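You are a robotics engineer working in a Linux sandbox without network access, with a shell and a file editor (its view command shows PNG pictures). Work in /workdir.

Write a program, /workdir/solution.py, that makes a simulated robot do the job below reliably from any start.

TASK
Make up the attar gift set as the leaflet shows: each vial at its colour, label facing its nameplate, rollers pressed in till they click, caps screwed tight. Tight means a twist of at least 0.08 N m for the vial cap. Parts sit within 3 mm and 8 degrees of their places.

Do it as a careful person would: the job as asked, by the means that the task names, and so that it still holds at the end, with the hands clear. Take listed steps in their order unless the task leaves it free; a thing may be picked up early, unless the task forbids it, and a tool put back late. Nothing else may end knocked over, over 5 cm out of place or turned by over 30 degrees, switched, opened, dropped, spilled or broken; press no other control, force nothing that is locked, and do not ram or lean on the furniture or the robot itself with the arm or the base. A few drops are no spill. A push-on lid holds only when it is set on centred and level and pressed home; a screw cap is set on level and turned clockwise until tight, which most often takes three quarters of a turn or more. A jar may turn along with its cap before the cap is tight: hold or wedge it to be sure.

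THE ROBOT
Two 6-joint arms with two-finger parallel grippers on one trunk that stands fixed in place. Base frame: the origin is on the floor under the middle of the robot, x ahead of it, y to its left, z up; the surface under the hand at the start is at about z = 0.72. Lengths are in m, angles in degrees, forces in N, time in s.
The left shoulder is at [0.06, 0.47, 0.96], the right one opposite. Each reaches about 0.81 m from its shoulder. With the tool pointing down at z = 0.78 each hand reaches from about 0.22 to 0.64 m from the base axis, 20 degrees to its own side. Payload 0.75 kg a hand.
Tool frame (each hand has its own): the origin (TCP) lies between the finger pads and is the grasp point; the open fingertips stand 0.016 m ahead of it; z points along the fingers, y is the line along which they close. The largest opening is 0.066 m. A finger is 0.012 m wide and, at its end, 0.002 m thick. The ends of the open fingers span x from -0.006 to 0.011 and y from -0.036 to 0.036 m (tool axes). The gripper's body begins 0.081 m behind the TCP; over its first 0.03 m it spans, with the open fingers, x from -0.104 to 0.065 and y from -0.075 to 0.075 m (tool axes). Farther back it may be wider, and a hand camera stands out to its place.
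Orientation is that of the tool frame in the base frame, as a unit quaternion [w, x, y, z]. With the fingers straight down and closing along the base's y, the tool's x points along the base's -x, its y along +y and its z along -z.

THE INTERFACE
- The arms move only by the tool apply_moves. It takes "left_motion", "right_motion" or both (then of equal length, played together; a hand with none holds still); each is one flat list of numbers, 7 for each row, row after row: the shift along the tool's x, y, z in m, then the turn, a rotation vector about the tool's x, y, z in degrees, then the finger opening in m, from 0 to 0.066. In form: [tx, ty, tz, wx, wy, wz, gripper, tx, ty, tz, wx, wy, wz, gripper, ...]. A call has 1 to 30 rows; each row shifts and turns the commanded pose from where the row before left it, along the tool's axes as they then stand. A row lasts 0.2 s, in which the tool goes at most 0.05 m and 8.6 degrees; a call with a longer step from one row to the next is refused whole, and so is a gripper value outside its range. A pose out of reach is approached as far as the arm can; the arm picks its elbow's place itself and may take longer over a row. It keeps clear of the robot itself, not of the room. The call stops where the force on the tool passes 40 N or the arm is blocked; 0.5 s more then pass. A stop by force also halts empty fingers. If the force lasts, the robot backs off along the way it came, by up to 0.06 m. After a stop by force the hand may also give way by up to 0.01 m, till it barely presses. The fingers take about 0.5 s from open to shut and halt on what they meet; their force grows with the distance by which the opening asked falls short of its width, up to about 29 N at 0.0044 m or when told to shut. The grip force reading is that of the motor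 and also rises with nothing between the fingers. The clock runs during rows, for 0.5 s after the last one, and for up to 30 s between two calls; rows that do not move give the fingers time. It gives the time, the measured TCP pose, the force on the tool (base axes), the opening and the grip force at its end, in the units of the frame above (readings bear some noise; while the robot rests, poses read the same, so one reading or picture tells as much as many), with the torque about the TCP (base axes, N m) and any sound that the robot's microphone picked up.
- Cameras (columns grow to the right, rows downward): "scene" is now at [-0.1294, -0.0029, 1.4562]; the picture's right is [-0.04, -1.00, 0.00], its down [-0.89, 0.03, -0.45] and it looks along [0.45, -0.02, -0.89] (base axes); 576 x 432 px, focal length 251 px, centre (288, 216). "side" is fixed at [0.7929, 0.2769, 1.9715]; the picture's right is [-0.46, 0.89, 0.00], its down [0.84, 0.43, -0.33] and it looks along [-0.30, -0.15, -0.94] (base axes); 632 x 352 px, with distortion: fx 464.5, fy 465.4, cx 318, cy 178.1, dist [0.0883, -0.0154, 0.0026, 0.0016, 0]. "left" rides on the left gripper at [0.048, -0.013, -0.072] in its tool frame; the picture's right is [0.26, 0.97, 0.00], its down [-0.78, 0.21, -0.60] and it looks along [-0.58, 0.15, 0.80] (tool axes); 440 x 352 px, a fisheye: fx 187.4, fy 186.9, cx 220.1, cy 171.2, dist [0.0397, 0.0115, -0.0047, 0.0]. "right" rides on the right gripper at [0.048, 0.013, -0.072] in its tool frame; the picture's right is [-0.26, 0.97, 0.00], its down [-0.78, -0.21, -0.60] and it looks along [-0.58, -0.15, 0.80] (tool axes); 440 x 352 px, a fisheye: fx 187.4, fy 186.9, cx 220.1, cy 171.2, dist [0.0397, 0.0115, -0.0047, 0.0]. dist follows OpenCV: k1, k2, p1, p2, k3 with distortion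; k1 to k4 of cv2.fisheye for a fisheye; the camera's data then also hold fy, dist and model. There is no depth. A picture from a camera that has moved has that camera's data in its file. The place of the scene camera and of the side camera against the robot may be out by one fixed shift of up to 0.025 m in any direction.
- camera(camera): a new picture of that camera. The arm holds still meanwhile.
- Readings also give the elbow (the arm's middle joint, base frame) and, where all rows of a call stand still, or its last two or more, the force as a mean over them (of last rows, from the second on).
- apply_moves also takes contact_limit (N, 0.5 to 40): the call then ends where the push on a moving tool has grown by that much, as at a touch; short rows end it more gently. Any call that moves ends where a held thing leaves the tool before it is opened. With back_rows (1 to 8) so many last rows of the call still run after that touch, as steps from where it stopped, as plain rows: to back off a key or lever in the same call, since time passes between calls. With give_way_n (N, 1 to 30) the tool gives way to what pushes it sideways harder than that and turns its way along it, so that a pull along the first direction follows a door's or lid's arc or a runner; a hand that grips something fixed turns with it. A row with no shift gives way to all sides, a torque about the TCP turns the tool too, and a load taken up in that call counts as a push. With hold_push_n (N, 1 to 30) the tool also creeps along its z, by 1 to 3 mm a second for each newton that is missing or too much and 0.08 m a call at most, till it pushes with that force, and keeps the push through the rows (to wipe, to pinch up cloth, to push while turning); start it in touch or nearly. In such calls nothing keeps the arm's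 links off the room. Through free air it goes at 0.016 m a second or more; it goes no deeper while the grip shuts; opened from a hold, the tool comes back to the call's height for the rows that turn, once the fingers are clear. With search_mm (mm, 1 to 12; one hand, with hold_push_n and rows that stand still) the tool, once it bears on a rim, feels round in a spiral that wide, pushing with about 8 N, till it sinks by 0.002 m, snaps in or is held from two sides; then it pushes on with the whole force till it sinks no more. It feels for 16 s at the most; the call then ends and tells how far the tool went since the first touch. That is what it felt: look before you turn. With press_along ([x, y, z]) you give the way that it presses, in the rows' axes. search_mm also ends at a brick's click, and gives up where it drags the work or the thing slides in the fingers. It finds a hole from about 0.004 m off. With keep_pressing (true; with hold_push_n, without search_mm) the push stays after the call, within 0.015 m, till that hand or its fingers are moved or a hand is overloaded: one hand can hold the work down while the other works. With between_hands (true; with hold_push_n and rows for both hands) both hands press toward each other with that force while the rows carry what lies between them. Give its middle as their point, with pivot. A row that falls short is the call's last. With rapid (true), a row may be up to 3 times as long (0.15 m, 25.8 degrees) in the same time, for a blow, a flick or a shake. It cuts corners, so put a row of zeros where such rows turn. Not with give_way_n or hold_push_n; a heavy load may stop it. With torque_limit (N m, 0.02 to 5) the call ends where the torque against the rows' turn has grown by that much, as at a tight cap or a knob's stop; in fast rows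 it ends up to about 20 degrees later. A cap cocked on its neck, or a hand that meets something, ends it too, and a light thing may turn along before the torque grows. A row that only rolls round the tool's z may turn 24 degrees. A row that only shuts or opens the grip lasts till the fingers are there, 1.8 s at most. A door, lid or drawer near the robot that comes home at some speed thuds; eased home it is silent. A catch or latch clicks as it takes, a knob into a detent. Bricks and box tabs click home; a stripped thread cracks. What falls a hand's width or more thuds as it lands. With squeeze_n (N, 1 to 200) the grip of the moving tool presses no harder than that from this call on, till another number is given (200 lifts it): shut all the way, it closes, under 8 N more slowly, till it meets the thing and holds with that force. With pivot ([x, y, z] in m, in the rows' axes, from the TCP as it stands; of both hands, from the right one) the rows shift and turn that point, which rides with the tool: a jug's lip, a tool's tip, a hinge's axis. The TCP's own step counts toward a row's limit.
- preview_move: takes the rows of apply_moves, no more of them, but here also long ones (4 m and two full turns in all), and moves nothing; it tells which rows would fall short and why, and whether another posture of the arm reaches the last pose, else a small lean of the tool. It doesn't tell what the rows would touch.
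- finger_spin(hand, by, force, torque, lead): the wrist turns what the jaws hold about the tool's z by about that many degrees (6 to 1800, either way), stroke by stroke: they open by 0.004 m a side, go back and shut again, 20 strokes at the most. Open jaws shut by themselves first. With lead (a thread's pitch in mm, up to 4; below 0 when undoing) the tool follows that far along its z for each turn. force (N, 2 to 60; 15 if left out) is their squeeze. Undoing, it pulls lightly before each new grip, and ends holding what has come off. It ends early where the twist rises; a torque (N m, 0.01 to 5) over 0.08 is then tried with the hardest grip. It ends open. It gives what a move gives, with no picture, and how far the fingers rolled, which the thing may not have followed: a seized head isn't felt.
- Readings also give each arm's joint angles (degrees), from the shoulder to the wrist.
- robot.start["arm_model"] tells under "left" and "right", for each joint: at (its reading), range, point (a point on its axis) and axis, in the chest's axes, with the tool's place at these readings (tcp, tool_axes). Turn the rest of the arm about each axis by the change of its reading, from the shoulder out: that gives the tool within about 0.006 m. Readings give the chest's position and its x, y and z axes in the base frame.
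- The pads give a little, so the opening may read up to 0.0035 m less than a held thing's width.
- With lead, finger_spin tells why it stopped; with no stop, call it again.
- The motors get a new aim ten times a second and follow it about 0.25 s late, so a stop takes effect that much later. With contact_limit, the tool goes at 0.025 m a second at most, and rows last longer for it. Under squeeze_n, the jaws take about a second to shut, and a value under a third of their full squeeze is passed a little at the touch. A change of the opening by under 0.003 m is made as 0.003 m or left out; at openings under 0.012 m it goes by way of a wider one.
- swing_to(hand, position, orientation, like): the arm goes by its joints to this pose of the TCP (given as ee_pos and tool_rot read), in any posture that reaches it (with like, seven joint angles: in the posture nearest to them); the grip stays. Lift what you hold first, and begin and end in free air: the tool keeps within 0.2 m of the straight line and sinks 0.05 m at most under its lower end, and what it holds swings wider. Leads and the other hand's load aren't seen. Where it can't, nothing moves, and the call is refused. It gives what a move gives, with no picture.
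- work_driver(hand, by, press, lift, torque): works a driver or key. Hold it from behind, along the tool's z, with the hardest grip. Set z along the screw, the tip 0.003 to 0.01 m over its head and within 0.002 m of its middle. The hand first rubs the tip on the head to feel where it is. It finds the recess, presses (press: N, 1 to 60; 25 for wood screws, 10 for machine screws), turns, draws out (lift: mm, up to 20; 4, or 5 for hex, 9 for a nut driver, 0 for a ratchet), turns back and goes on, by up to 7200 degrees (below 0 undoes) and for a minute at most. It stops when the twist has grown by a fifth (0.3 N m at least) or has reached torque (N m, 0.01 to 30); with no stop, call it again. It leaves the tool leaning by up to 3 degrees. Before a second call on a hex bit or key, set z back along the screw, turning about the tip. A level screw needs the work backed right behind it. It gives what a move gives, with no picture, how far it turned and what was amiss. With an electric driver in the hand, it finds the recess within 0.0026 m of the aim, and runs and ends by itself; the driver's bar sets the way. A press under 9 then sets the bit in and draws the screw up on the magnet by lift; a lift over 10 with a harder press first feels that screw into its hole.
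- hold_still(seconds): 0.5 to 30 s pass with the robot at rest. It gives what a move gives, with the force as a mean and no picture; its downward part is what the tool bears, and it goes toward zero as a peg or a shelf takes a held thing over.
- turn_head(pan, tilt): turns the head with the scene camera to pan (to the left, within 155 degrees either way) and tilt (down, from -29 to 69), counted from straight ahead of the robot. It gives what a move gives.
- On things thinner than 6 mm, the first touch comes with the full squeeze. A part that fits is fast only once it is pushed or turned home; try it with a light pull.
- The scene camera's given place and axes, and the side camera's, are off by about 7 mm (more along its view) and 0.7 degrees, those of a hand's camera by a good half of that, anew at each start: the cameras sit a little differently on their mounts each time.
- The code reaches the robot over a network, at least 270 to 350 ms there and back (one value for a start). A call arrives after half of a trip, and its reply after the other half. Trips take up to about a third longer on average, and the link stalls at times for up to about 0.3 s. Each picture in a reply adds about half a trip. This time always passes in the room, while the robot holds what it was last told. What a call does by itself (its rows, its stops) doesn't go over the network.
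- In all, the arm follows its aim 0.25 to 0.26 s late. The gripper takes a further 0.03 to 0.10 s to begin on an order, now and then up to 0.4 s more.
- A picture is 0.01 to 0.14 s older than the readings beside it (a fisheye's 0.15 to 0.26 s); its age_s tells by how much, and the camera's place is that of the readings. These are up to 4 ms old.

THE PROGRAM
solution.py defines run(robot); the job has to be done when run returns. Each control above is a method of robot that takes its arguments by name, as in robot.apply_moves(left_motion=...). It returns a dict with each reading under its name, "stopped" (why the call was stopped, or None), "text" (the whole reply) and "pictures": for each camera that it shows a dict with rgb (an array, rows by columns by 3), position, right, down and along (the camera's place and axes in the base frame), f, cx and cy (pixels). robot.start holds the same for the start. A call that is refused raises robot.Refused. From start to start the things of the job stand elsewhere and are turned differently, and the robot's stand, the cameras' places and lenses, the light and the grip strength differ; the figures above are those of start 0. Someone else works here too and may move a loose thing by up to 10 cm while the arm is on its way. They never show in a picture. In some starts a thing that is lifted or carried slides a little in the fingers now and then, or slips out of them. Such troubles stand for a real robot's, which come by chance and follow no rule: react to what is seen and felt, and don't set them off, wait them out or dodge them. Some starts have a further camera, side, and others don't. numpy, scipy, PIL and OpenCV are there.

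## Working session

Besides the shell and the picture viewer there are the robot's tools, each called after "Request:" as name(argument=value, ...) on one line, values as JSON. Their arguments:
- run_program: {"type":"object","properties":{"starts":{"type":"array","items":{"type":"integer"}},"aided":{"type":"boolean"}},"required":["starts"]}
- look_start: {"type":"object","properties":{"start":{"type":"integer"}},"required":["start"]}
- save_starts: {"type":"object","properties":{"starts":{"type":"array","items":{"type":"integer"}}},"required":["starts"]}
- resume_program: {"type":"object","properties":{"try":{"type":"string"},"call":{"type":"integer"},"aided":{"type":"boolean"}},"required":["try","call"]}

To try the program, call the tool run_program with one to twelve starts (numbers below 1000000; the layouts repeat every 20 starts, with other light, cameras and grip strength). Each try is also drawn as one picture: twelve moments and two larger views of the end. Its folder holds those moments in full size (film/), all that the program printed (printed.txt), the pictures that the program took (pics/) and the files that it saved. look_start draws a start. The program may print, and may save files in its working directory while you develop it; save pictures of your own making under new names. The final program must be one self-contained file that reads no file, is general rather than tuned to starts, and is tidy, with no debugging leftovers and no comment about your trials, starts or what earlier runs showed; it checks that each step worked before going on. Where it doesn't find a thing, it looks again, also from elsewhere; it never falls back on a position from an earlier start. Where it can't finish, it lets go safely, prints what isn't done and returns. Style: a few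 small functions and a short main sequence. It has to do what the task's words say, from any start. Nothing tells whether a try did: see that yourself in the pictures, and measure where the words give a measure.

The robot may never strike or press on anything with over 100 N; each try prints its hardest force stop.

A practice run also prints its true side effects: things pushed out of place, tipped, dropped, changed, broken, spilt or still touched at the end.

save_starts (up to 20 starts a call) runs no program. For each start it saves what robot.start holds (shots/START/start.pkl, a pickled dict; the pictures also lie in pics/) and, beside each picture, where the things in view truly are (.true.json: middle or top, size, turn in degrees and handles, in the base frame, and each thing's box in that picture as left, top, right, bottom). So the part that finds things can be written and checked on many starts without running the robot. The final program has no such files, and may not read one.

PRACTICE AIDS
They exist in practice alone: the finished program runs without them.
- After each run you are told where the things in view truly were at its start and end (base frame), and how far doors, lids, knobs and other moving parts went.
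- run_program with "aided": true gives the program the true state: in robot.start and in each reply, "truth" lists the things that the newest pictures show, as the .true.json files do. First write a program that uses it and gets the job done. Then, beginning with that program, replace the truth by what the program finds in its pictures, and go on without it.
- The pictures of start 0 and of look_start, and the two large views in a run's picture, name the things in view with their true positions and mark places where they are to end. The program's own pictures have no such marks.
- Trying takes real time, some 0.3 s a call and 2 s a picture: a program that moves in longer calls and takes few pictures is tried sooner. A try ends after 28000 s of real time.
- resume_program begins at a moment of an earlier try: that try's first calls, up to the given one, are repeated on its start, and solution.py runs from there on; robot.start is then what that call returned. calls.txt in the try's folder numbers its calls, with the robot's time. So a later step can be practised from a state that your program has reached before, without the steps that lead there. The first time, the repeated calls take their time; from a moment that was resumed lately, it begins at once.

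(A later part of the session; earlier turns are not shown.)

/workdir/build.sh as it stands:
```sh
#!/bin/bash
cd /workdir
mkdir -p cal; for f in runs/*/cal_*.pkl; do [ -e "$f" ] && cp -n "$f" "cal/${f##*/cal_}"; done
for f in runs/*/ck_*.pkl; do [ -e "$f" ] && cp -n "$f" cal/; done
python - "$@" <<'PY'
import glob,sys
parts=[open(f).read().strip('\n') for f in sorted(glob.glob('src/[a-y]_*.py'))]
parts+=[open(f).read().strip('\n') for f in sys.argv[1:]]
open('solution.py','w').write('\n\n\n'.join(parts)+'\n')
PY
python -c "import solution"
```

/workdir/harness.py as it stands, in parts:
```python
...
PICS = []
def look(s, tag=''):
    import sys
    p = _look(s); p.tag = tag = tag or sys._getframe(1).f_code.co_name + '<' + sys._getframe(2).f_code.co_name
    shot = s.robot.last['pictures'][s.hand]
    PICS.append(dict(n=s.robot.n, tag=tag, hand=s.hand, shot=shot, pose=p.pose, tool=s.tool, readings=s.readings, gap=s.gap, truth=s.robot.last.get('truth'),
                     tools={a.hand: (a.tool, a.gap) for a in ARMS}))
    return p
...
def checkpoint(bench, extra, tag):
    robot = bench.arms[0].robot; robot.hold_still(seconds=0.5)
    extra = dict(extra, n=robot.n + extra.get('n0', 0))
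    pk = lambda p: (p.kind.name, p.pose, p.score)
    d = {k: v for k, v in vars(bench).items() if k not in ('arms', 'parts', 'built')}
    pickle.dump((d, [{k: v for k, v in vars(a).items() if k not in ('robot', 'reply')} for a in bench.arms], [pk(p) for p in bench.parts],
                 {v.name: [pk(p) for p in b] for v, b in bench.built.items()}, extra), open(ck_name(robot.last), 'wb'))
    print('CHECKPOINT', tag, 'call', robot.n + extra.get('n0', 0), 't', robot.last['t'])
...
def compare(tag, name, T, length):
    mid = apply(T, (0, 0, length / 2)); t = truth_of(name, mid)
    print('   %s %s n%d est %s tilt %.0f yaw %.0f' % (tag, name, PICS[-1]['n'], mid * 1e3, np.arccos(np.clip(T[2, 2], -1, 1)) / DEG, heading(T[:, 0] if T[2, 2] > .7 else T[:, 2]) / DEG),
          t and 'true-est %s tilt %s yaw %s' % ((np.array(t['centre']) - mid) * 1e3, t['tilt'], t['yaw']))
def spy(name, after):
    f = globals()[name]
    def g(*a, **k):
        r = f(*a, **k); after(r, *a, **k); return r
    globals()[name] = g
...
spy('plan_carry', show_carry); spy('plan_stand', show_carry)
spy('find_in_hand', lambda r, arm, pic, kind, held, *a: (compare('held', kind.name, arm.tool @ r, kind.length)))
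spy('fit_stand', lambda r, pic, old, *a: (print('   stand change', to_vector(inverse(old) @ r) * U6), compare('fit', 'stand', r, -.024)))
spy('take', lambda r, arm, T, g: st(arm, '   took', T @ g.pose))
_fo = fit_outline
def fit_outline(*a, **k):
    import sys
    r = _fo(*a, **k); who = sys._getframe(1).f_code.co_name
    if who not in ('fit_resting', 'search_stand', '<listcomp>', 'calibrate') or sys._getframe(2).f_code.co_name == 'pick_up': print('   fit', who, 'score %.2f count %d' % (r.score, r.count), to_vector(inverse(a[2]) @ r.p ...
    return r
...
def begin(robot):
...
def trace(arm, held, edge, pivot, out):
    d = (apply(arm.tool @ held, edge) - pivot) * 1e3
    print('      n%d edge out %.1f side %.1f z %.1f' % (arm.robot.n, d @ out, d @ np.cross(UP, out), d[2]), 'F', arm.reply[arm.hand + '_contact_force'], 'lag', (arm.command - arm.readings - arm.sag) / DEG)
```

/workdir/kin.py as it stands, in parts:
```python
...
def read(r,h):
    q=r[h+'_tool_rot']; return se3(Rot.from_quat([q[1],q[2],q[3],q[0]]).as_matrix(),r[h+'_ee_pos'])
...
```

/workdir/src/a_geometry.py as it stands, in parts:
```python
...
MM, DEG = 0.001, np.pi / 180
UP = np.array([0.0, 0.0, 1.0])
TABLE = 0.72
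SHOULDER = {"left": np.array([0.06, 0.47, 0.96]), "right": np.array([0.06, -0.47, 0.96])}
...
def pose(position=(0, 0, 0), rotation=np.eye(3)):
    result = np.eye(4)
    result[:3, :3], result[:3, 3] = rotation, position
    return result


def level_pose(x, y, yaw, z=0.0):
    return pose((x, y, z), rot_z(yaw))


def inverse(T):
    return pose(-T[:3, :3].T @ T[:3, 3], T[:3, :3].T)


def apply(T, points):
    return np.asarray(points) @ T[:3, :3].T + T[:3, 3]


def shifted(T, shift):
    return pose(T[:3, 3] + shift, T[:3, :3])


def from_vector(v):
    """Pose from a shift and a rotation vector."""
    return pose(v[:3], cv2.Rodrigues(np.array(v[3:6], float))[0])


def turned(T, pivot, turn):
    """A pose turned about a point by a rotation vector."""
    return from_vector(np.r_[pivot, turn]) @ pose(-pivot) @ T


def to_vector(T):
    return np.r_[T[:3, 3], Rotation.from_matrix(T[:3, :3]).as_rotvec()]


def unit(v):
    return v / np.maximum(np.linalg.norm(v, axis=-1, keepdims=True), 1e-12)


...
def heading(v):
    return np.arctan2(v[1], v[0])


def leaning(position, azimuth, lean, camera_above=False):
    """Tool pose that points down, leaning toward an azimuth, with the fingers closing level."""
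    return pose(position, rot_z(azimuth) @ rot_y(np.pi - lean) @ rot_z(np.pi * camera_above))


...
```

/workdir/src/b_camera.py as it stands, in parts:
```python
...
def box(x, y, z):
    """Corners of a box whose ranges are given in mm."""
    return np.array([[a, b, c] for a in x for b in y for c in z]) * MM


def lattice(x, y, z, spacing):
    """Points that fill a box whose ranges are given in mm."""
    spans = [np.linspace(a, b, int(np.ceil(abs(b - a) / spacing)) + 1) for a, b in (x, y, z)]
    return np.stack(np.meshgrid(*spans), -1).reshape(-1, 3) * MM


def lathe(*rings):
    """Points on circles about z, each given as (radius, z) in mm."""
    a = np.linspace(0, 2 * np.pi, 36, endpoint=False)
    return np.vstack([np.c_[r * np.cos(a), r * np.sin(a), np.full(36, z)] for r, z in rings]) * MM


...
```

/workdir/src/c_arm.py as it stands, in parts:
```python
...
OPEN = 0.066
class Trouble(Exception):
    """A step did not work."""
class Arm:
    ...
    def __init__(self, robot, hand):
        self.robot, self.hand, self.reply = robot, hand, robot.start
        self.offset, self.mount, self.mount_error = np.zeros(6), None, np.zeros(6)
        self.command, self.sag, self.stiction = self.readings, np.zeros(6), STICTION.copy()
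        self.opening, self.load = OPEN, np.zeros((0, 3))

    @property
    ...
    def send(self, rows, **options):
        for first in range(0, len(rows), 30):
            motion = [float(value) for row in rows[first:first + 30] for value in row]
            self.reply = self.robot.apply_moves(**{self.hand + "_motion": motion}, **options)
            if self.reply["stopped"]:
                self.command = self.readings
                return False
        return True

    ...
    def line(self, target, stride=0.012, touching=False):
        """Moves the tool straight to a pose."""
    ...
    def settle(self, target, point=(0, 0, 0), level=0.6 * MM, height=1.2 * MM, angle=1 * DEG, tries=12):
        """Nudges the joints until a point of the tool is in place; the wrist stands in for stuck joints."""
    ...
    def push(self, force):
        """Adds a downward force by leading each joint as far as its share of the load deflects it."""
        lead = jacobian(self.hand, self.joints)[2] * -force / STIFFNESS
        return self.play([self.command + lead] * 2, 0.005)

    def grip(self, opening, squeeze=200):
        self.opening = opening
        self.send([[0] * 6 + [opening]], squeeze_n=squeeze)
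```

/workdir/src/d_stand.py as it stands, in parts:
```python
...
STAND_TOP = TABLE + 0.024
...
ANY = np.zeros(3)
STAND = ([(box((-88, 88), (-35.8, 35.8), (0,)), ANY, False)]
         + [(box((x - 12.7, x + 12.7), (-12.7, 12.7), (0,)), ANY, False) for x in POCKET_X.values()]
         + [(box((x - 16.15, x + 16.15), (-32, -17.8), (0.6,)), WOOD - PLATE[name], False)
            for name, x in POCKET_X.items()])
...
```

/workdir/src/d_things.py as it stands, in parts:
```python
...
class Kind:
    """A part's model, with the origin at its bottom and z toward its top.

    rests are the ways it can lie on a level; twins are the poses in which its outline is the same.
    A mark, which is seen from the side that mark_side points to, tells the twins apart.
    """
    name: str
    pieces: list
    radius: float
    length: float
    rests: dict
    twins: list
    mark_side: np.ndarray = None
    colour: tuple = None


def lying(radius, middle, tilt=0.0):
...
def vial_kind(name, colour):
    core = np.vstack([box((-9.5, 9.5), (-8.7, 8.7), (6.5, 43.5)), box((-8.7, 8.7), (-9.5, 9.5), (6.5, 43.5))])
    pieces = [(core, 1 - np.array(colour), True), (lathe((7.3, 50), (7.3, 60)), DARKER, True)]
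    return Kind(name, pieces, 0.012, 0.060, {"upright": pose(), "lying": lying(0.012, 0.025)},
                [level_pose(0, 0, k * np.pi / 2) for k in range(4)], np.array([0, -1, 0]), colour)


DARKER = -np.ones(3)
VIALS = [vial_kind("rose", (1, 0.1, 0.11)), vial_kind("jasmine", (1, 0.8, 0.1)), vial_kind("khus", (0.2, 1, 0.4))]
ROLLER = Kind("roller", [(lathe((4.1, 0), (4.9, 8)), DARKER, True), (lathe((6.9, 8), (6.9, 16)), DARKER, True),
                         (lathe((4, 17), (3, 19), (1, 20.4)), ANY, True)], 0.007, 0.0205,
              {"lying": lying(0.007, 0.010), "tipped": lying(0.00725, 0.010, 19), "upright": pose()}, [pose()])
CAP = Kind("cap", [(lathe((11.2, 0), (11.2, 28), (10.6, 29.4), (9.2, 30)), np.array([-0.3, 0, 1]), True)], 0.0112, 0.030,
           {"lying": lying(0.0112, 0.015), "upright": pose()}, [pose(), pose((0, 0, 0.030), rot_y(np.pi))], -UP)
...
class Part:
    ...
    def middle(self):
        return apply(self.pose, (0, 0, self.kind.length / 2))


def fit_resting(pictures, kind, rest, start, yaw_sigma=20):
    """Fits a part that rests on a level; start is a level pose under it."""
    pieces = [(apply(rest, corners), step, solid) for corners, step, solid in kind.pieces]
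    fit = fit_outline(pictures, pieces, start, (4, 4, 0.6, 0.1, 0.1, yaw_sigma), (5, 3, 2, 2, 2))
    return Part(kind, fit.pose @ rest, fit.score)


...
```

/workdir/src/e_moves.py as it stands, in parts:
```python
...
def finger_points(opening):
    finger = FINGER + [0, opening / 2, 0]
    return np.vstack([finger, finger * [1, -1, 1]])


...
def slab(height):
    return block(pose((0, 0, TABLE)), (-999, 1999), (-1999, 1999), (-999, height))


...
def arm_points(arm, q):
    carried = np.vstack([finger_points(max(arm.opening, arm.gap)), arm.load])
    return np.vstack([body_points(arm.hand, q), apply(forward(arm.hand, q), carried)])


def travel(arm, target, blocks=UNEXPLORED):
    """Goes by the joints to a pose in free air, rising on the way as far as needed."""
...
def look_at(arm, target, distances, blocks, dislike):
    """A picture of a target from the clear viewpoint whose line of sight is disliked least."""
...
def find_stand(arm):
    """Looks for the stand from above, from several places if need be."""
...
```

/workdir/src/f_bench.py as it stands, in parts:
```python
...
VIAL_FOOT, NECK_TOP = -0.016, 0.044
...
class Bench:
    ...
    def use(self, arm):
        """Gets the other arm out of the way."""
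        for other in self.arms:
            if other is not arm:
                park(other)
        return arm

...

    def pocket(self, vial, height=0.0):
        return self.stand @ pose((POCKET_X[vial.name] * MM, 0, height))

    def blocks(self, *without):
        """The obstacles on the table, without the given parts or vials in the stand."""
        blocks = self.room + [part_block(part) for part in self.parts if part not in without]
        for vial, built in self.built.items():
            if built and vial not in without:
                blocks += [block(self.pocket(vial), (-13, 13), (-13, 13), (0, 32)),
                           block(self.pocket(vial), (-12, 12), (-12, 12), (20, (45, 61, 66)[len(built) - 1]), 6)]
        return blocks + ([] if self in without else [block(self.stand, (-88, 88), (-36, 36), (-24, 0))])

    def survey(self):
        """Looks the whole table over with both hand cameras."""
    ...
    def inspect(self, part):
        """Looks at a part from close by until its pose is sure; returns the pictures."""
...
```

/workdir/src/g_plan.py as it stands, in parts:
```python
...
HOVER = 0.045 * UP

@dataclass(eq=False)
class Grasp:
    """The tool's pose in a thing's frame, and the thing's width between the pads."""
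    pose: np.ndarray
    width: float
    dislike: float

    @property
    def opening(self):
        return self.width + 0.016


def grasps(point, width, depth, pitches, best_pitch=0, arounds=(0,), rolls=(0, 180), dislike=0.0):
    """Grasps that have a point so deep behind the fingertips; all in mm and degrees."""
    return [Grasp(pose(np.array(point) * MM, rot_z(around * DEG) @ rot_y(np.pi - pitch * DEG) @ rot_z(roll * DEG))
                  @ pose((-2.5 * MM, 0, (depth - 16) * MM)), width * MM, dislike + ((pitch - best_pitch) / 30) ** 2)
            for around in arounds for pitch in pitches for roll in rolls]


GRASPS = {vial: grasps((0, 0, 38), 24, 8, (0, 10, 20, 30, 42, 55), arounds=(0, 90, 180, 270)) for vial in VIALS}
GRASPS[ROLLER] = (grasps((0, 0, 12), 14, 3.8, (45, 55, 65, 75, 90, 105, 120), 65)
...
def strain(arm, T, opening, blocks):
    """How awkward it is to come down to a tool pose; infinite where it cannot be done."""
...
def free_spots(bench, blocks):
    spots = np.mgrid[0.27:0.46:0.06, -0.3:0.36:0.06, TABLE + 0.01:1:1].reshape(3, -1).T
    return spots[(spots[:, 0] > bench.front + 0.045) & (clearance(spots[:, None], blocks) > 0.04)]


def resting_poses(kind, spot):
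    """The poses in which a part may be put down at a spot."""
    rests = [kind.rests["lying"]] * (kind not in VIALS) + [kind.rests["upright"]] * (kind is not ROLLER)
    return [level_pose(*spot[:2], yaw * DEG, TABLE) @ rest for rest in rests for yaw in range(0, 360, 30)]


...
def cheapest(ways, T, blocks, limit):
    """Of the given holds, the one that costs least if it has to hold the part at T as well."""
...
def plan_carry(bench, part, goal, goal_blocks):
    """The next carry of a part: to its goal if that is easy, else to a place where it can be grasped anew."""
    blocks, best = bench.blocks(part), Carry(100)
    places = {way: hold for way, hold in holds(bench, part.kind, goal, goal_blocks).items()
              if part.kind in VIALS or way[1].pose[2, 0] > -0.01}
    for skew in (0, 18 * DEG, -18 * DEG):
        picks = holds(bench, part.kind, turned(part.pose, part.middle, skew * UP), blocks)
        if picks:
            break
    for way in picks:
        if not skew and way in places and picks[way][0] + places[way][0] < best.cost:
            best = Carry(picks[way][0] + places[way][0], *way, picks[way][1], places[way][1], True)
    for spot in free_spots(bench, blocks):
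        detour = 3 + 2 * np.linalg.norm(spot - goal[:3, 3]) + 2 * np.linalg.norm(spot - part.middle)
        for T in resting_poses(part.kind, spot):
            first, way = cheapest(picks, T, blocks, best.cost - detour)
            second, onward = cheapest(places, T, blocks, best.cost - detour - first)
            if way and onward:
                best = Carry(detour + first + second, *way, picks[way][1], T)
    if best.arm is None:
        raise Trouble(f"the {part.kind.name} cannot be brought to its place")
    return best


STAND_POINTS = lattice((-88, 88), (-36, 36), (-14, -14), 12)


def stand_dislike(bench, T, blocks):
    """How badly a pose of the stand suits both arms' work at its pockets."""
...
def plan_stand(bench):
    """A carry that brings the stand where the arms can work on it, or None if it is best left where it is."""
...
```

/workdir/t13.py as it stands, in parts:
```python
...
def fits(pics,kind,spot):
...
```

View /workdir/v/a.png

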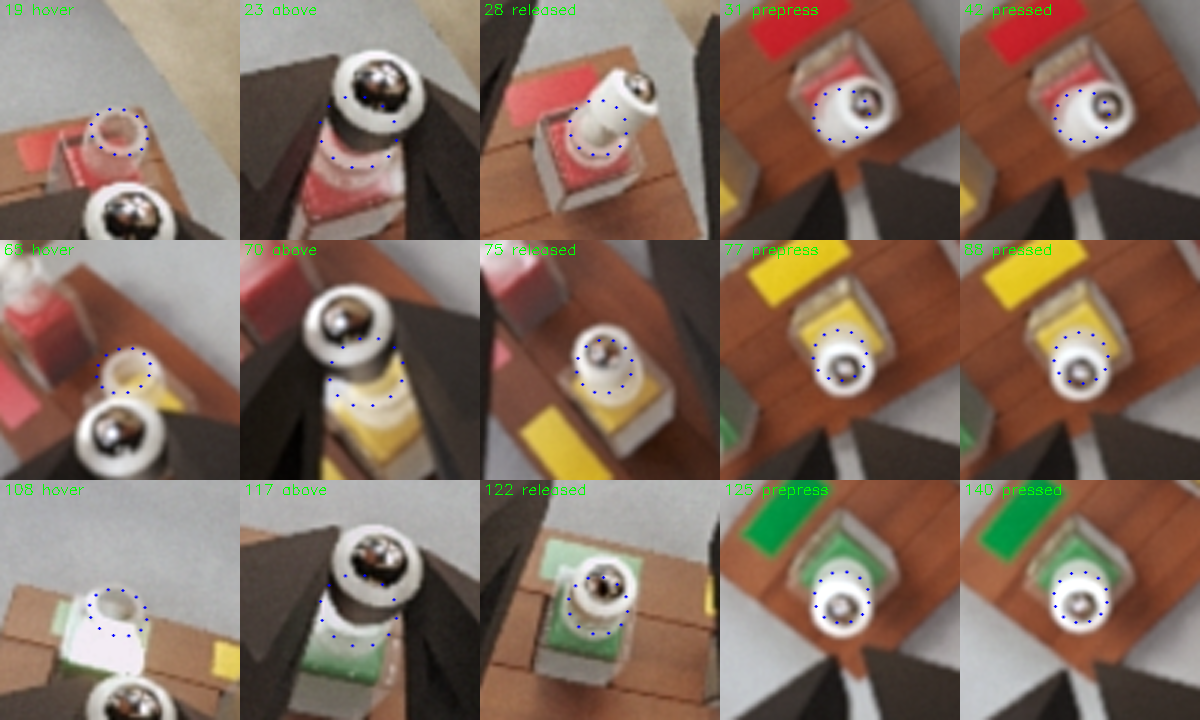

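```bash
cd /workdir && python - <<'EOF'
s=open('src/c_arm.py').read()
s=s.replace('''        self.opening, self.load = OPEN, np.zeros((0, 3))
''','''        self.opening, self.sounds = OPEN, ""
        self.part, self.held = None, None
''')
s=s.replace('''            if self.reply["stopped"]:
                self.command = self.readings
''','''            self.sounds += self.reply["text"].partition("heard:")[2]
            if self.reply["stopped"]:
                self.command = self.readings
''')
open('src/c_arm.py','w').write(s)
s=open('src/e_moves.py').read()
s=s.replace('''    carried = np.vstack([finger_points(max(arm.opening, arm.gap)), arm.load])
''','''    carried = finger_points(max(arm.opening, arm.gap))
    if arm.part:
        carried = np.vstack([carried, apply(arm.held, arm.part.kind.hull)])
''')
open('src/e_moves.py','w').write(s)
s=open('src/d_things.py').read()
s=s.replace('''    colour: tuple = None

''','''
    @property
    def hull(self):
        return np.vstack([corners[::3] for corners, _, _ in self.pieces] + [lathe((self.radius / MM, 0))[::6]])

''').replace("np.array([0, -1, 0]), colour)","np.array([0, -1, 0]))")
s=s.replace('''@dataclass(eq=False)
class Part:''','''STAND_POINTS = lattice((-88, 88), (-36, 36), (-24, -24), 12)
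STAND_KIND = Kind("stand", [(STAND_POINTS, ANY, True)], 0, 0, {}, [])
BALL = lathe((3, 13.3), (4.2, 16.3), (3.6, 18.4), (2.1, 19.9), (0.5, 20.5))
ROLLER_TOP = [(lathe((6.9, 16)), ANY, False), (BALL, -DARKER, False)]
NECK = [(lathe((7.3, 0)), DARKER, False), (lathe((5.2, 0)), -DARKER, False)]


@dataclass(eq=False)
class Part:''')
open('src/d_things.py','w').write(s)
s=open('src/g_plan.py').read()
s=s.replace('''STAND_POINTS = lattice((-88, 88), (-36, 36), (-14, -14), 12)


''','')
s=s.replace('''    rests = [kind.rests["lying"]] * (kind not in VIALS) + [kind.rests["upright"]] * (kind is not ROLLER)
''','''    rests = [kind.rests["lying"] @ twin for twin in (kind.twins if kind in VIALS and fallen else [pose()] * (kind not in VIALS))]
    rests += [kind.rests["upright"]] * (kind is not ROLLER)
''').replace("def resting_poses(kind, spot):","def resting_poses(kind, spot, fallen):").replace("resting_poses(part.kind, spot):","resting_poses(part.kind, spot, part.pose[2, 2] < 0.5):")
s=s.replace("(0, 10, 20, 30, 42, 55), arounds","(0, 10, 20, 30, 42, 55, 70, 90), arounds")
s=s.replace("((pitch - best_pitch) / 30) ** 2)","min(((pitch - best_pitch) / 30) ** 2, 3))")
open('src/g_plan.py','w').write(s)
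s=open('src/f_bench.py').read()
s=s.replace('''    def pocket(self''','''    def loose(self, kind):
        parts = [part for part in self.parts if part.kind is kind]
        if not parts:
            raise Trouble(f"no loose {kind.name} is in sight")
        return max(parts, key=lambda part: part.score)

    def pocket(self''')
s=s.replace('''(20, (45, 61, 66)[len(built) - 1]), 6)]''','''(20, (45, 59, 72)[len(built) - 1]), 6)]''')
open('src/f_bench.py','w').write(s)
EOF
cat > src/h_hands.py <<'EOF'
# ---------------------------------------------------------------- taking, carrying and setting down
PADS = np.array([0.0025, 0, 0.01])
SQUEEZE = 25


def move(arm, T, stride=0.012, touching=False):
    if not arm.line(T, stride, touching):
        raise Trouble("the hand was stopped or lost what it held")


def come_above(bench, arm, T):
    travel(bench.use(arm), shifted(T, HOVER), bench.blocks() + [slab(0)])


def lower(arm, T):
    """Comes down to a pose where it may touch something, lining up just above it."""
    move(arm, shifted(T, 0.004 * UP))
    arm.settle(shifted(T, 0.004 * UP), PADS, level=0.8 * MM, height=0.8 * MM, tries=8)
    move(arm, T, touching=True)


def take(arm, part, T, grasp):
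    """Takes a part whose pose is T from the hand's place above it, and lifts it."""
    lower(arm, T @ grasp.pose)
    arm.grip(0, SQUEEZE)
    if abs(arm.gap - grasp.width) > 0.004:
        let_go(arm)
        raise Trouble(f"the fingers missed the {part.kind.name}")
    along_pads = to_vector(inverse(arm.tool @ pose(PADS)) @ T @ grasp.pose @ pose(PADS)) * [1, 0, 1, 0, 1, 0]
    arm.part, arm.held = part, pose(PADS) @ from_vector(along_pads) @ inverse(grasp.pose @ pose(PADS))
    move(arm, shifted(arm.tool, 0.8 * HOVER))


def let_go(arm):
    """Eases the grip, so that a part can settle between the fingers, then opens and rises."""
    width = arm.gap
    for room in (0.004, 0.016):
        arm.grip(min(width + room, OPEN))
    arm.part = None
    arm.line(shifted(arm.tool, HOVER))


def set_down(bench, arm, T, blocks):
    tool = T @ inverse(arm.held)
    travel(arm, shifted(tool, 0.8 * HOVER), blocks + [slab(0)])
    lower(arm, shifted(tool, -0.5 * MM * UP))
    let_go(arm)


def find_in_hand(arm, picture, pieces, reaches):
    """The held part's pose against the tool as the hand's picture shows it, and how well that fits."""
    pieces = [(apply(arm.held, corners) - PADS, step, solid) for corners, step, solid in pieces]
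    fit = fit_outline([picture], pieces, arm.tool @ pose(PADS), (0.5, 0.3, 0.15, 0.7, 3, 0.7), reaches)
    return inverse(arm.tool) @ fit.pose @ pose(-PADS) @ arm.held, fit.score


def pick_up(bench, part, carry):
    """Looks once more from above the part, and takes it."""
    arm, grasp = carry.arm, carry.grasp
    arm.opening = grasp.opening
    come_above(bench, arm, carry.start @ grasp.pose)
    base = pose((*part.middle[:2], TABLE))
    again = fit_resting([arm.look()], part.kind, inverse(base) @ part.pose, base, 4)
    if again.score < 0.25:
        raise Trouble(f"the {part.kind.name} has been moved")
    bench.parts.remove(part)
    take(arm, part, again.pose @ inverse(part.pose) @ carry.start, grasp)


def fetch(bench, kind, vial, height):
    """Takes a loose part so that it can go to a height over the vial's pocket, setting it down on the way if need be.

    Returns the arm and the part's pose at that goal, turned to suit the grasp.
    """
    part = bench.loose(kind)
    for _ in range(4):
        bench.inspect(part)
        carry = plan_carry(bench, part, bench.pocket(vial, height), bench.blocks(part, vial))
        pick_up(bench, part, carry)
        if carry.final:
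            return carry.arm, carry.end
        set_down(bench, carry.arm, carry.end, bench.blocks())
        part.pose = carry.end
        bench.parts.append(part)
    raise Trouble(f"the {kind.name} could not be grasped the right way")


def tilt_in(arm, rim):
    """Brings the held vial into its pocket corner first; returns how deep it got.

    rim is the vial's pose with its bottom level with the stand's top. The low corner is dipped
    into the pocket, slid into the pocket's corner and led down along it; then the vial comes upright.
    """
    corner = np.sign(apply(inverse(rim), SHOULDER[arm.hand])) * [0.012, 0.012, 0]
    pivot, tip = apply(rim, corner), apply(arm.held, corner)
    out = unit(pivot - rim[:3, 3])
    tilted = turned(rim, pivot, np.cross(UP, out) * 11 * DEG) @ inverse(arm.held)

    def depth():
        return pivot[2] - apply(arm.tool, tip)[2]

    def go(T, aside, down):
        there = apply(arm.tool, tip) + aside * out - down * UP
        move(arm, shifted(T, there - apply(T, tip)), 0.004, touching=True)
        trace(arm, arm.held, corner, pivot, out)

    start = shifted(tilted, 0.004 * UP - 0.003 * out)
    move(arm, start)
    arm.settle(start, tip, level=0.7 * MM, tries=10)
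    go(tilted, 0, 0.0045 - depth())
    for _ in range(3):
        go(tilted, 0.007, 0.001)
        go(tilted, 0.0007, 0.011 - depth())
        if depth() > 0.008:
            go(rim @ inverse(arm.held), -0.0007, 0.0175 - depth())
            break
    return rim[2, 3] - (arm.tool @ arm.held)[2, 3]


def ease_down(arm, rim, heights, enough):
    """Lowers the held part onto a neck by way of some heights; tries around the aim until it gets low enough."""
    bottom = arm.held[:3, 3]
    for aside in np.array([(0, 0, 0), (1, 0, 0), (-1, 0, 0), (0, 1, 0), (0, -1, 0), (1, 1, 0), (-1, -1, 0), (1, -1, 0), (-1, 1, 0)]):
        for count, height in enumerate(heights):
            T = shifted(rim, rim[:3, :3] @ aside * 0.0014 + height * UP) @ inverse(arm.held)
            move(arm, T, 0.006, touching=count > 0)
            arm.settle(T, bottom, level=(0.7 if count else 0.5) * MM, height=0.9 * MM, tries=3 if count else 10)
            trace(arm, arm.held, np.zeros(3), rim[:3, 3], rim[:3, 0])
        if apply(arm.tool, bottom)[2] - rim[2, 3] < enough:
            return
    raise Trouble(f"the {arm.part.kind.name} does not find the neck")
EOF
cat > src/i_steps.py <<'EOF'
# ---------------------------------------------------------------- the steps of the job
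def fit_stand(bench, arm, picture, least=0.5):
    """Renews the stand's pose from a near picture."""
    hiding = [apply(bench.pocket(vial), box((-13, 13), (-13, 13), (0, 45))) for vial, built in bench.built.items() if built]
    hiding += [apply(arm.tool @ arm.held, 1.15 * arm.part.kind.hull)] if arm.part else []
    fit = fit_outline([picture], STAND, bench.stand, (4, 4, 0.5, 0.3, 0.3, 3), (7, 5, 3, 2, 2), hiding)
    if fit.score < least or fit.count < 50:
        raise Trouble("the stand is not where it was seen")
    bench.stand = level_pose(*fit.pose[:2, 3], heading(fit.pose[:, 0]), STAND_TOP)


def look_at_stand(bench, arm):
    picture = look_at(bench.use(arm), bench.stand[:3, 3], (0.17, 0.2, 0.24), bench.blocks() + [slab(0)], lambda sight: -2 * sight[2])
    fit_stand(bench, arm, picture)


def place_stand(bench):
    """Brings the stand to where the hands reach straight down to its pockets."""
    carry = plan_stand(bench)
    if carry:
        arm, grasp = carry.arm, carry.grasp
        look_at_stand(bench, arm)
        arm.opening = grasp.width + 0.013
        come_above(bench, arm, bench.stand @ grasp.pose)
        fit_stand(bench, arm, arm.look())
        take(arm, Part(STAND_KIND, bench.stand), bench.stand, grasp)
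        bench.stand = carry.end
        set_down(bench, arm, carry.end, bench.blocks(bench))
        look_at_stand(bench, arm)


def seat_vial(bench, vial):
    arm, goal = fetch(bench, vial, vial, -0.003)
    part = arm.part
    arm.held, score = find_in_hand(arm, arm.look(), vial.pieces, (6, 4, 3, 2, 2))
    for _ in range(3):
        travel(arm, bench.pocket(vial, 0.022) @ inverse(arm.held), bench.blocks() + [slab(0)])
        picture = arm.look()
        fit_stand(bench, arm, picture, 0.4)
        if min(score, find_in_hand(arm, picture, vial.pieces, (2, 2))[1] + 0.1) < 0.4:
            raise Trouble(f"the {vial.name} vial has shifted in the fingers")
        if tilt_in(arm, bench.pocket(vial)) > 0.012:
            let_go(arm)
            bench.built[vial].append(part)
            return
        move(arm, shifted(arm.tool, 0.025 * UP))
    raise Trouble(f"the {vial.name} vial does not go into its pocket")


def find_on_axis(picture, pieces, T, reaches=(4, 3, 2, 2), spread=1.0):
    fit = fit_outline([picture], pieces, T, (spread, spread, 0.2, 0.1, 0.1, 0.1), reaches)
    return shifted(T, (fit.pose - T)[:3, 3] * [1, 1, 0]), fit.score


def sight_neck(bench, arm, vial, goal, pieces, height):
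    """Stops short of the neck with the held part, and finds the neck and the part in one picture."""
    kind, tool = arm.part.kind, goal @ inverse(arm.held)
    ahead = unit((tool[:3, 2] + 0.1 * tool[:3, 0]) * [1, 1, 0])
    travel(arm, shifted(tool, 0.028 * UP - (3 * kind.radius + 0.022) * ahead), bench.blocks() + [slab(0)])
    picture = arm.look()
    PICS[-1].update(tag='hover', held=arm.held, kind=kind.name, k=VIALS.index(vial))
    fit_stand(bench, arm, picture, 0.3)
    PICS[-1].update(stand=bench.stand)
    find_in_hand(arm, picture, ROLLER_TOP if kind is ROLLER else kind.pieces, (3, 2, 2))
    neck = find_on_axis(picture, pieces, bench.pocket(vial, height), spread=0.4)[0]
    rim = pose((*neck[:2, 3], STAND_TOP + NECK_TOP), goal[:3, :3])
    move(arm, shifted(rim, 0.022 * UP) @ inverse(arm.held))
    return rim


def upright_hold(bench, vial, height, opening, turns=range(0, 360, 15)):
    """The arm and the tool pose that best bring the fingertips straight down to a height over the vial's rim."""
    tips = bench.pocket(vial, NECK_TOP + height)[:3, 3]
    poses = [leaning(tips, turn * DEG, 0) @ pose((-2.5 * MM, 0, -0.016)) for turn in turns]
    options = [(strain(arm, T, opening, bench.blocks(vial)), arm, T) for arm in bench.arms for T in poses]
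    cost, arm, T = min(options, key=lambda option: option[0])
    if cost == np.inf:
        raise Trouble(f"the {vial.name} vial is out of reach")
    arm.opening = opening
    come_above(bench, arm, T)
    return arm, T


def set_roller(bench, vial):
    arm, goal = fetch(bench, ROLLER, vial, NECK_TOP - 0.004)
    part = arm.part
    rim = sight_neck(bench, arm, vial, goal, NECK, NECK_TOP)
    ease_down(arm, rim, (0.0025, -0.0015, -0.0055), -0.0035)
    let_go(arm)
    bench.built[vial].append(part)


def press_roller(bench, vial):
    arm, T = upright_hold(bench, vial, 0.0135, 0.004)
    picture, loose = arm.look(), bench.pocket(vial, NECK_TOP - 0.0065)
    PICS[-1].update(tag='prepress', stand=bench.stand, k=VIALS.index(vial))
    roller, score = find_on_axis(picture, ROLLER_TOP, loose, spread=1.5)
    if score < 0.4:
        raise Trouble(f"the roller does not stand in the {vial.name} vial")
    lower(arm, shifted(T, (roller - loose)[:3, 3]))
    arm.sounds = ""
    for _ in range(10):
        if not arm.push(5) or "snap" in arm.sounds or arm.reply[arm.hand + "_contact_force"][2] > 35:
            break
    arm.line(shifted(T, HOVER))
    if "snap" not in arm.sounds:
        raise Trouble(f"the roller did not click into the {vial.name} vial")


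def set_cap(bench, vial):
    arm, goal = fetch(bench, CAP, vial, NECK_TOP - 0.004)
    part = arm.part
    rim = sight_neck(bench, arm, vial, goal, ROLLER_TOP, NECK_TOP - 0.008)
    ease_down(arm, rim, (0.0105, 0.006, 0.001, -0.004), 0.003)
    let_go(arm)
    bench.built[vial].append(part)


def recover(bench):
    """Frees the hands and looks everything over again."""
    for arm in bench.arms:
        if arm.tool[2, 3] < TABLE + 0.11:
            arm.line(shifted(arm.tool, 0.03 * UP))
        if arm.part and arm.gap > 0.006:
            ways = {(arm, Grasp(inverse(arm.held), arm.gap, 0)): (0, None)}
            places = [(cheapest(ways, T, bench.blocks(), 100)[0] + 5 * np.linalg.norm(spot - arm.tool[:3, 3]), T)
                      for spot in free_spots(bench, bench.blocks()) for T in resting_poses(arm.part.kind, spot, False)]
            set_down(bench, arm, min(places, key=lambda place: place[0])[1], bench.blocks())
        arm.part, arm.opening = None, OPEN
    bench.stand = find_stand(bench.use(bench.arms[0]))
    look_at_stand(bench, bench.arms[0])
    bench.survey()


def attempt(bench, step, *args):
    for _ in range(4):
        try:
            return step(bench, *args)
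        except Trouble as trouble:
            print(f"{trouble}; looking again")
            recover(bench)
    raise Trouble("gave up")
EOF
python - <<'EOF'
import re
s=open('/workdir/harness.py').read()
a=s.index("spy('find_in_hand'");b=s.index("_fo = fit_outline")
s=s[:a]+'''spy('find_in_hand', lambda r, arm, *a: compare('held', arm.part.kind.name, arm.tool @ r[0], arm.part.kind.length))
spy('fit_stand', lambda r, bench, *a: compare('fit', 'stand', bench.stand, -.024))
_letgo = let_go
def let_go(arm):
    part, T = arm.part, arm.part and arm.tool @ arm.held; _letgo(arm)
    if part and part.kind is not STAND_KIND: arm.look('released'); compare('released', part.kind.name, T, part.kind.length)
'''+s[b:]
s=s.replace("if k not in ('robot', 'reply')}","if k not in ('robot', 'reply', 'part')}")
s=s.replace(""", 'F', arm.reply[arm.hand + '_contact_force'], 'lag', (arm.command - arm.readings - arm.sag) / DEG)""",""", 'Fz', arm.reply[arm.hand + '_contact_force'][2])""")
open('/workdir/harness.py','w').write(s)
EOF
cat > exp.py <<'EOF'
def main(robot):
    bench, extra = begin(robot)
    if not bench.built[VIALS[0]]:
        attempt(bench, place_stand)
        for vial in VIALS: attempt(bench, seat_vial, vial)
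        checkpoint(bench, extra, 'vials')
    for vial in VIALS:
        attempt(bench, set_roller, vial); press_roller(bench, vial)
    checkpoint(bench, extra, 'rollers')
    for vial in VIALS: attempt(bench, set_cap, vial)
    checkpoint(bench, extra, 'caps')
EOF
./build.sh harness.py exp.py
```

```text
(no output)
```

Request:
run_program(starts=[0,3,4,9], aided=true)

```text
start 0: the program ran to its end; ended at 937 s after 520 calls; force stops 0; side effects: none; picture: runs/016_start0/film.png
truly, at the start (base frame, m): attar gift stand middle [0.485, 0.003, 0.732], turned 151.0 degrees; rose attar vial middle [0.527, -0.17, 0.75], turned 91.0 degrees; jasmine attar vial middle [0.567, -0.124, 0.75], turned 30.0 degrees; khus attar vial middle [0.291, -0.124, 0.75], turned -87.0 degrees; roller plug middle [0.428, 0.218, 0.727], turned -162.0 degrees; vial cap middle [0.281, 0.079, 0.731], turned 138.0 degrees; roller plug middle [0.479, 0.336, 0.727], turned -47.0 degrees; vial cap middle [0.38, 0.214, 0.731], turned 80.0 degrees; roller plug middle [0.3, 0.26, 0.727], turned -111.0 degrees; vial cap middle [0.446, 0.422, 0.731], turned -178.0 degrees; leaflet middle [0.751, 0.118, 0.853], turned -94.0 degrees
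truly, at the end (base frame, m): attar gift stand middle [0.367, -0.037, 0.732], turned 150.0 degrees; rose attar vial middle [0.416, -0.065, 0.758], turned 150.0 degrees; jasmine attar vial middle [0.367, -0.038, 0.758], turned 150.0 degrees; khus attar vial middle [0.318, -0.01, 0.758], turned 150.0 degrees; roller plug middle [0.318, -0.01, 0.791], turned 46.0 degrees; vial cap middle [0.416, -0.065, 0.796], turned 52.0 degrees; roller plug middle [0.367, -0.038, 0.791], turned 50.0 degrees; vial cap middle [0.318, -0.01, 0.796], turned 57.0 degrees; roller plug middle [0.416, -0.065, 0.791], turned 88.0 degrees; vial cap middle [0.367, -0.038, 0.796], turned 40.0 degrees; new dial middle [0.49, -0.49, 0.727], turned -90.0 degrees; knurled dome nut middle [0.42, -0.74, 0.784], turned -90.0 degrees; minute hand middle [0.44, -0.74, 0.774], turned -90.0 degrees; hour hand middle [0.432, -0.74, 0.765], turned -90.0 degrees; knurled ring nut middle [0.42, -0.74, 0.757], turned -90.0 degrees; stained dial middle [0.42, -0.74, 0.757], turned -90.0 degrees
150.0
   fit find_in_hand score 0.47 count 37 [ 1.92 -0.07  0.09  0.11 -0.36  0.11]
   held cap n505 est [353.71  30.66 824.99] tilt 1 yaw -134 true-est [ 1.29  1.34 -2.99] tilt 0 yaw 60.0
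   fit find_on_axis score 0.62 count 25 [ 0.5   0.83  0.17 -0.02  0.01 -0.  ]
      n508 edge out 0.1 side -0.3 z 9.9 Fz -1.7
      n510 edge out -0.2 side -0.3 z 5.4 Fz -5.2
      n511 edge out -0.2 side 0.1 z 1.2 Fz 4.1
      n515 edge out 0.5 side 2.2 z 0.3 Fz 14.4
   released cap n519 est [317.45 -11.69 803.35] tilt 1 yaw -134 true-est [ 0.55  1.69 -7.35] tilt 0 yaw 57.0
CHECKPOINT caps call 520 t 937.3

start 3: the program ran to its end; ended at 1024 s after 553 calls; force stops 0; side effects: none; picture: runs/016_start3/film.png
truly, at the start (base frame, m): attar gift stand middle [0.47, 0.03, 0.732], turned 16.0 degrees; rose attar vial middle [0.435, -0.089, 0.75], turned -83.0 degrees; jasmine attar vial middle [0.495, -0.101, 0.75], turned 66.0 degrees; khus attar vial middle [0.416, -0.165, 0.75], turned -28.0 degrees; roller plug middle [0.455, 0.365, 0.727], turned -12.0 degrees; vial cap middle [0.326, 0.075, 0.731], turned -139.0 degrees; roller plug middle [0.467, 0.265, 0.727], turned 134.0 degrees; vial cap middle [0.4, 0.196, 0.731], turned 109.0 degrees; roller plug middle [0.348, 0.274, 0.727], turned 137.0 degrees; vial cap middle [0.327, 0.204, 0.731], turned 90.0 degrees; knurled dome nut middle [0.42, -0.74, 0.784], turned -90.0 degrees; minute hand middle [0.44, -0.74, 0.774], turned -90.0 degrees; hour hand middle [0.432, -0.74, 0.765], turned -90.0 degrees; knurled ring nut middle [0.42, -0.74, 0.757], turned -90.0 degrees; stained dial middle [0.42, -0.74, 0.757], turned -90.0 degrees; onyx clock case middle [0.414, -0.74, 0.752], turned -90.0 degrees
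truly, at the end (base frame, m): attar gift stand middle [0.35, -0.076, 0.732], turned 31.0 degrees; rose attar vial middle [0.302, -0.104, 0.758], turned 31.0 degrees; jasmine attar vial middle [0.351, -0.076, 0.758], turned 30.0 degrees; khus attar vial middle [0.399, -0.047, 0.758], turned 32.0 degrees; roller plug middle [0.351, -0.076, 0.791], turned 3.0 degrees; vial cap middle [0.326, 0.075, 0.731], turned -139.0 degrees; roller plug middle [0.467, 0.265, 0.727], turned 134.0 degrees; vial cap middle [0.4, 0.196, 0.731], turned 109.0 degrees; roller plug middle [0.302, -0.104, 0.791], turned -29.0 degrees; vial cap middle [0.327, 0.204, 0.731], turned 90.0 degrees; new dial middle [0.49, -0.49, 0.727], turned -90.0 degrees
roller cannot be brought to its place; looking again
   fit fit_stand score 0.92 count 194 [ 0.37  2.02 -0.76  0.06 -0.08 -0.47]
   fit stand n528 est [346.2  -79.23 732.  ] tilt 0 yaw 31 true-est [3.8  3.23 0.  ] tilt 0 yaw 31.0
Traceback (most recent call last):
  File "solution.py", line 1464, in run
    try: main(Spy(robot))
         ~~~~^^^^^^^^^^^^
  File "solution.py", line 1579, in main
    attempt(bench, set_roller, vial); press_roller(bench, vial)
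    ~~~~~~~^^^^^^^^^^^^^^^^^^^^^^^^^
  File "solution.py", line 1428, in attempt
    raise Trouble("gave up")
<run_path>.Trouble: gave up

start 4: the program ran to its end; ended at 950 s after 603 calls; force stops 0; side effects: none; picture: runs/016_start4/film.png
truly, at the start (base frame, m): attar gift stand middle [0.418, 0.071, 0.732], turned 106.0 degrees; rose attar vial middle [0.495, -0.154, 0.75], turned -127.0 degrees; jasmine attar vial middle [0.521, -0.228, 0.75], turned -134.0 degrees; khus attar vial middle [0.426, -0.205, 0.75], turned -69.0 degrees; roller plug middle [0.613, 0.187, 0.727], turned 75.0 degrees; vial cap middle [0.56, 0.116, 0.731], turned -116.0 degrees; roller plug middle [0.579, 0.233, 0.727], turned 65.0 degrees; vial cap middle [0.288, 0.205, 0.731], turned -103.0 degrees; roller plug middle [0.266, 0.145, 0.727], turned 78.0 degrees; vial cap middle [0.379, 0.225, 0.731], turned -125.0 degrees
truly, at the end (base frame, m): attar gift stand middle [0.344, -0.011, 0.732], turned 123.0 degrees; rose attar vial middle [0.375, -0.057, 0.758], turned 122.0 degrees; jasmine attar vial middle [0.344, -0.011, 0.758], turned 122.0 degrees; khus attar vial middle [0.314, 0.037, 0.758], turned 122.0 degrees; roller plug middle [0.45, -0.004, 0.727], turned -1.0 degrees; vial cap middle [0.56, 0.116, 0.731], turned -116.0 degrees; roller plug middle [0.375, -0.057, 0.791], turned 53.0 degrees; vial cap middle [0.288, 0.205, 0.731], turned -103.0 degrees; roller plug middle [0.344, -0.012, 0.792], turned 59.0 degrees; vial cap middle [0.379, 0.225, 0.731], turned -125.0 degrees; leaflet middle [0.756, 0.051, 0.853], turned -93.0 degrees
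st [-3.23 -3.65 -0.86] tilt 0 yaw 59.0
   fit find_on_axis score 0.36 count 15 [ 0.69 -0.4   0.01  0.    0.    0.  ]
Traceback (most recent call last):
  File "solution.py", line 1464, in run
    try: main(Spy(robot))
         ~~~~^^^^^^^^^^^^
  File "solution.py", line 1579, in main
    attempt(bench, set_roller, vial); press_roller(bench, vial)
                                      ~~~~~~~~~~~~^^^^^^^^^^^^^
  File "solution.py", line 1385, in press_roller
    raise Trouble(f"the roller does not stand in the {vial.name} vial")
<run_path>.Trouble: the roller does not stand in the jasmine vial

start 9: the program ran to its end; ended at 1007 s after 573 calls; force stops 0; side effects: none; picture: runs/016_start9/film.png
truly, at the start (base frame, m): attar gift stand middle [0.489, 0.013, 0.732], turned -86.0 degrees; rose attar vial middle [0.417, -0.181, 0.75], turned 142.0 degrees; jasmine attar vial middle [0.511, -0.17, 0.75], turned -44.0 degrees; khus attar vial middle [0.309, -0.157, 0.75], turned -20.0 degrees; roller plug middle [0.395, 0.138, 0.727], turned 102.0 degrees; vial cap middle [0.367, 0.057, 0.731], turned 4.0 degrees; roller plug middle [0.415, 0.22, 0.727], turned -123.0 degrees; vial cap middle [0.257, 0.138, 0.731], turned 104.0 degrees; roller plug middle [0.28, -0.045, 0.727], turned 39.0 degrees; vial cap middle [0.4, 0.317, 0.731], turned 41.0 degrees
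truly, at the end (base frame, m): attar gift stand middle [0.352, -0.044, 0.732], turned -44.0 degrees; rose attar vial middle [0.311, -0.006, 0.758], turned -43.0 degrees; jasmine attar vial middle [0.352, -0.045, 0.758], turned -44.0 degrees; khus attar vial middle [0.392, -0.082, 0.758], turned -44.0 degrees; roller plug middle [0.352, -0.045, 0.791], turned 82.0 degrees; vial cap middle [0.311, -0.006, 0.796], turned 17.0 degrees; roller plug middle [0.311, -0.006, 0.791], turned 58.0 degrees; vial cap middle [0.352, -0.045, 0.796], turned 112.0 degrees; roller plug middle [0.392, -0.082, 0.791], turned -55.0 degrees; vial cap middle [0.392, -0.082, 0.796], turned 65.0 degrees; new dial middle [0.44, -0.49, 0.727], turned -90.0 degrees; knurled dome nut middle [0.37, -0.74, 0.784], turned -90.0 degrees; minute hand middle [0.39, -0.74, 0.774], turned -90.0 degrees; hour hand middle [0.382, -0.74, 0.765], turned -90.0 degrees; knurled ring nut middle [0.37, -0.74, 0.757], turned -90.0 degrees; leaflet middle [0.74, 0.006, 0.853], turned -95.0 degrees
0
   fit find_in_hand score 0.51 count 36 [ 0.71 -0.24  0.05  0.    0.14  0.19]
   held cap n553 est [415.5  -33.99 818.44] tilt 1 yaw -119 true-est [ 1.5   1.99 -3.44] tilt 1 yaw 65.0
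   fit find_on_axis score 0.88 count 35 [-0.15  0.14  0.01 -0.01 -0.    0.  ]
      n556 edge out -0.4 side -0.1 z 10.6 Fz -0.8
      n560 edge out 1.3 side 3.4 z 11.2 Fz 0.6
      n564 edge out 1.1 side 0.6 z -0.0 Fz -1.9
      n568 edge out -0.7 side 0.0 z -3.7 Fz -1.1
   released cap n572 est [389.52 -83.71 799.29] tilt 0 yaw -119 true-est [ 2.48  1.71 -3.29] tilt 0 yaw 65.0
CHECKPOINT caps call 573 t 1006.4
```

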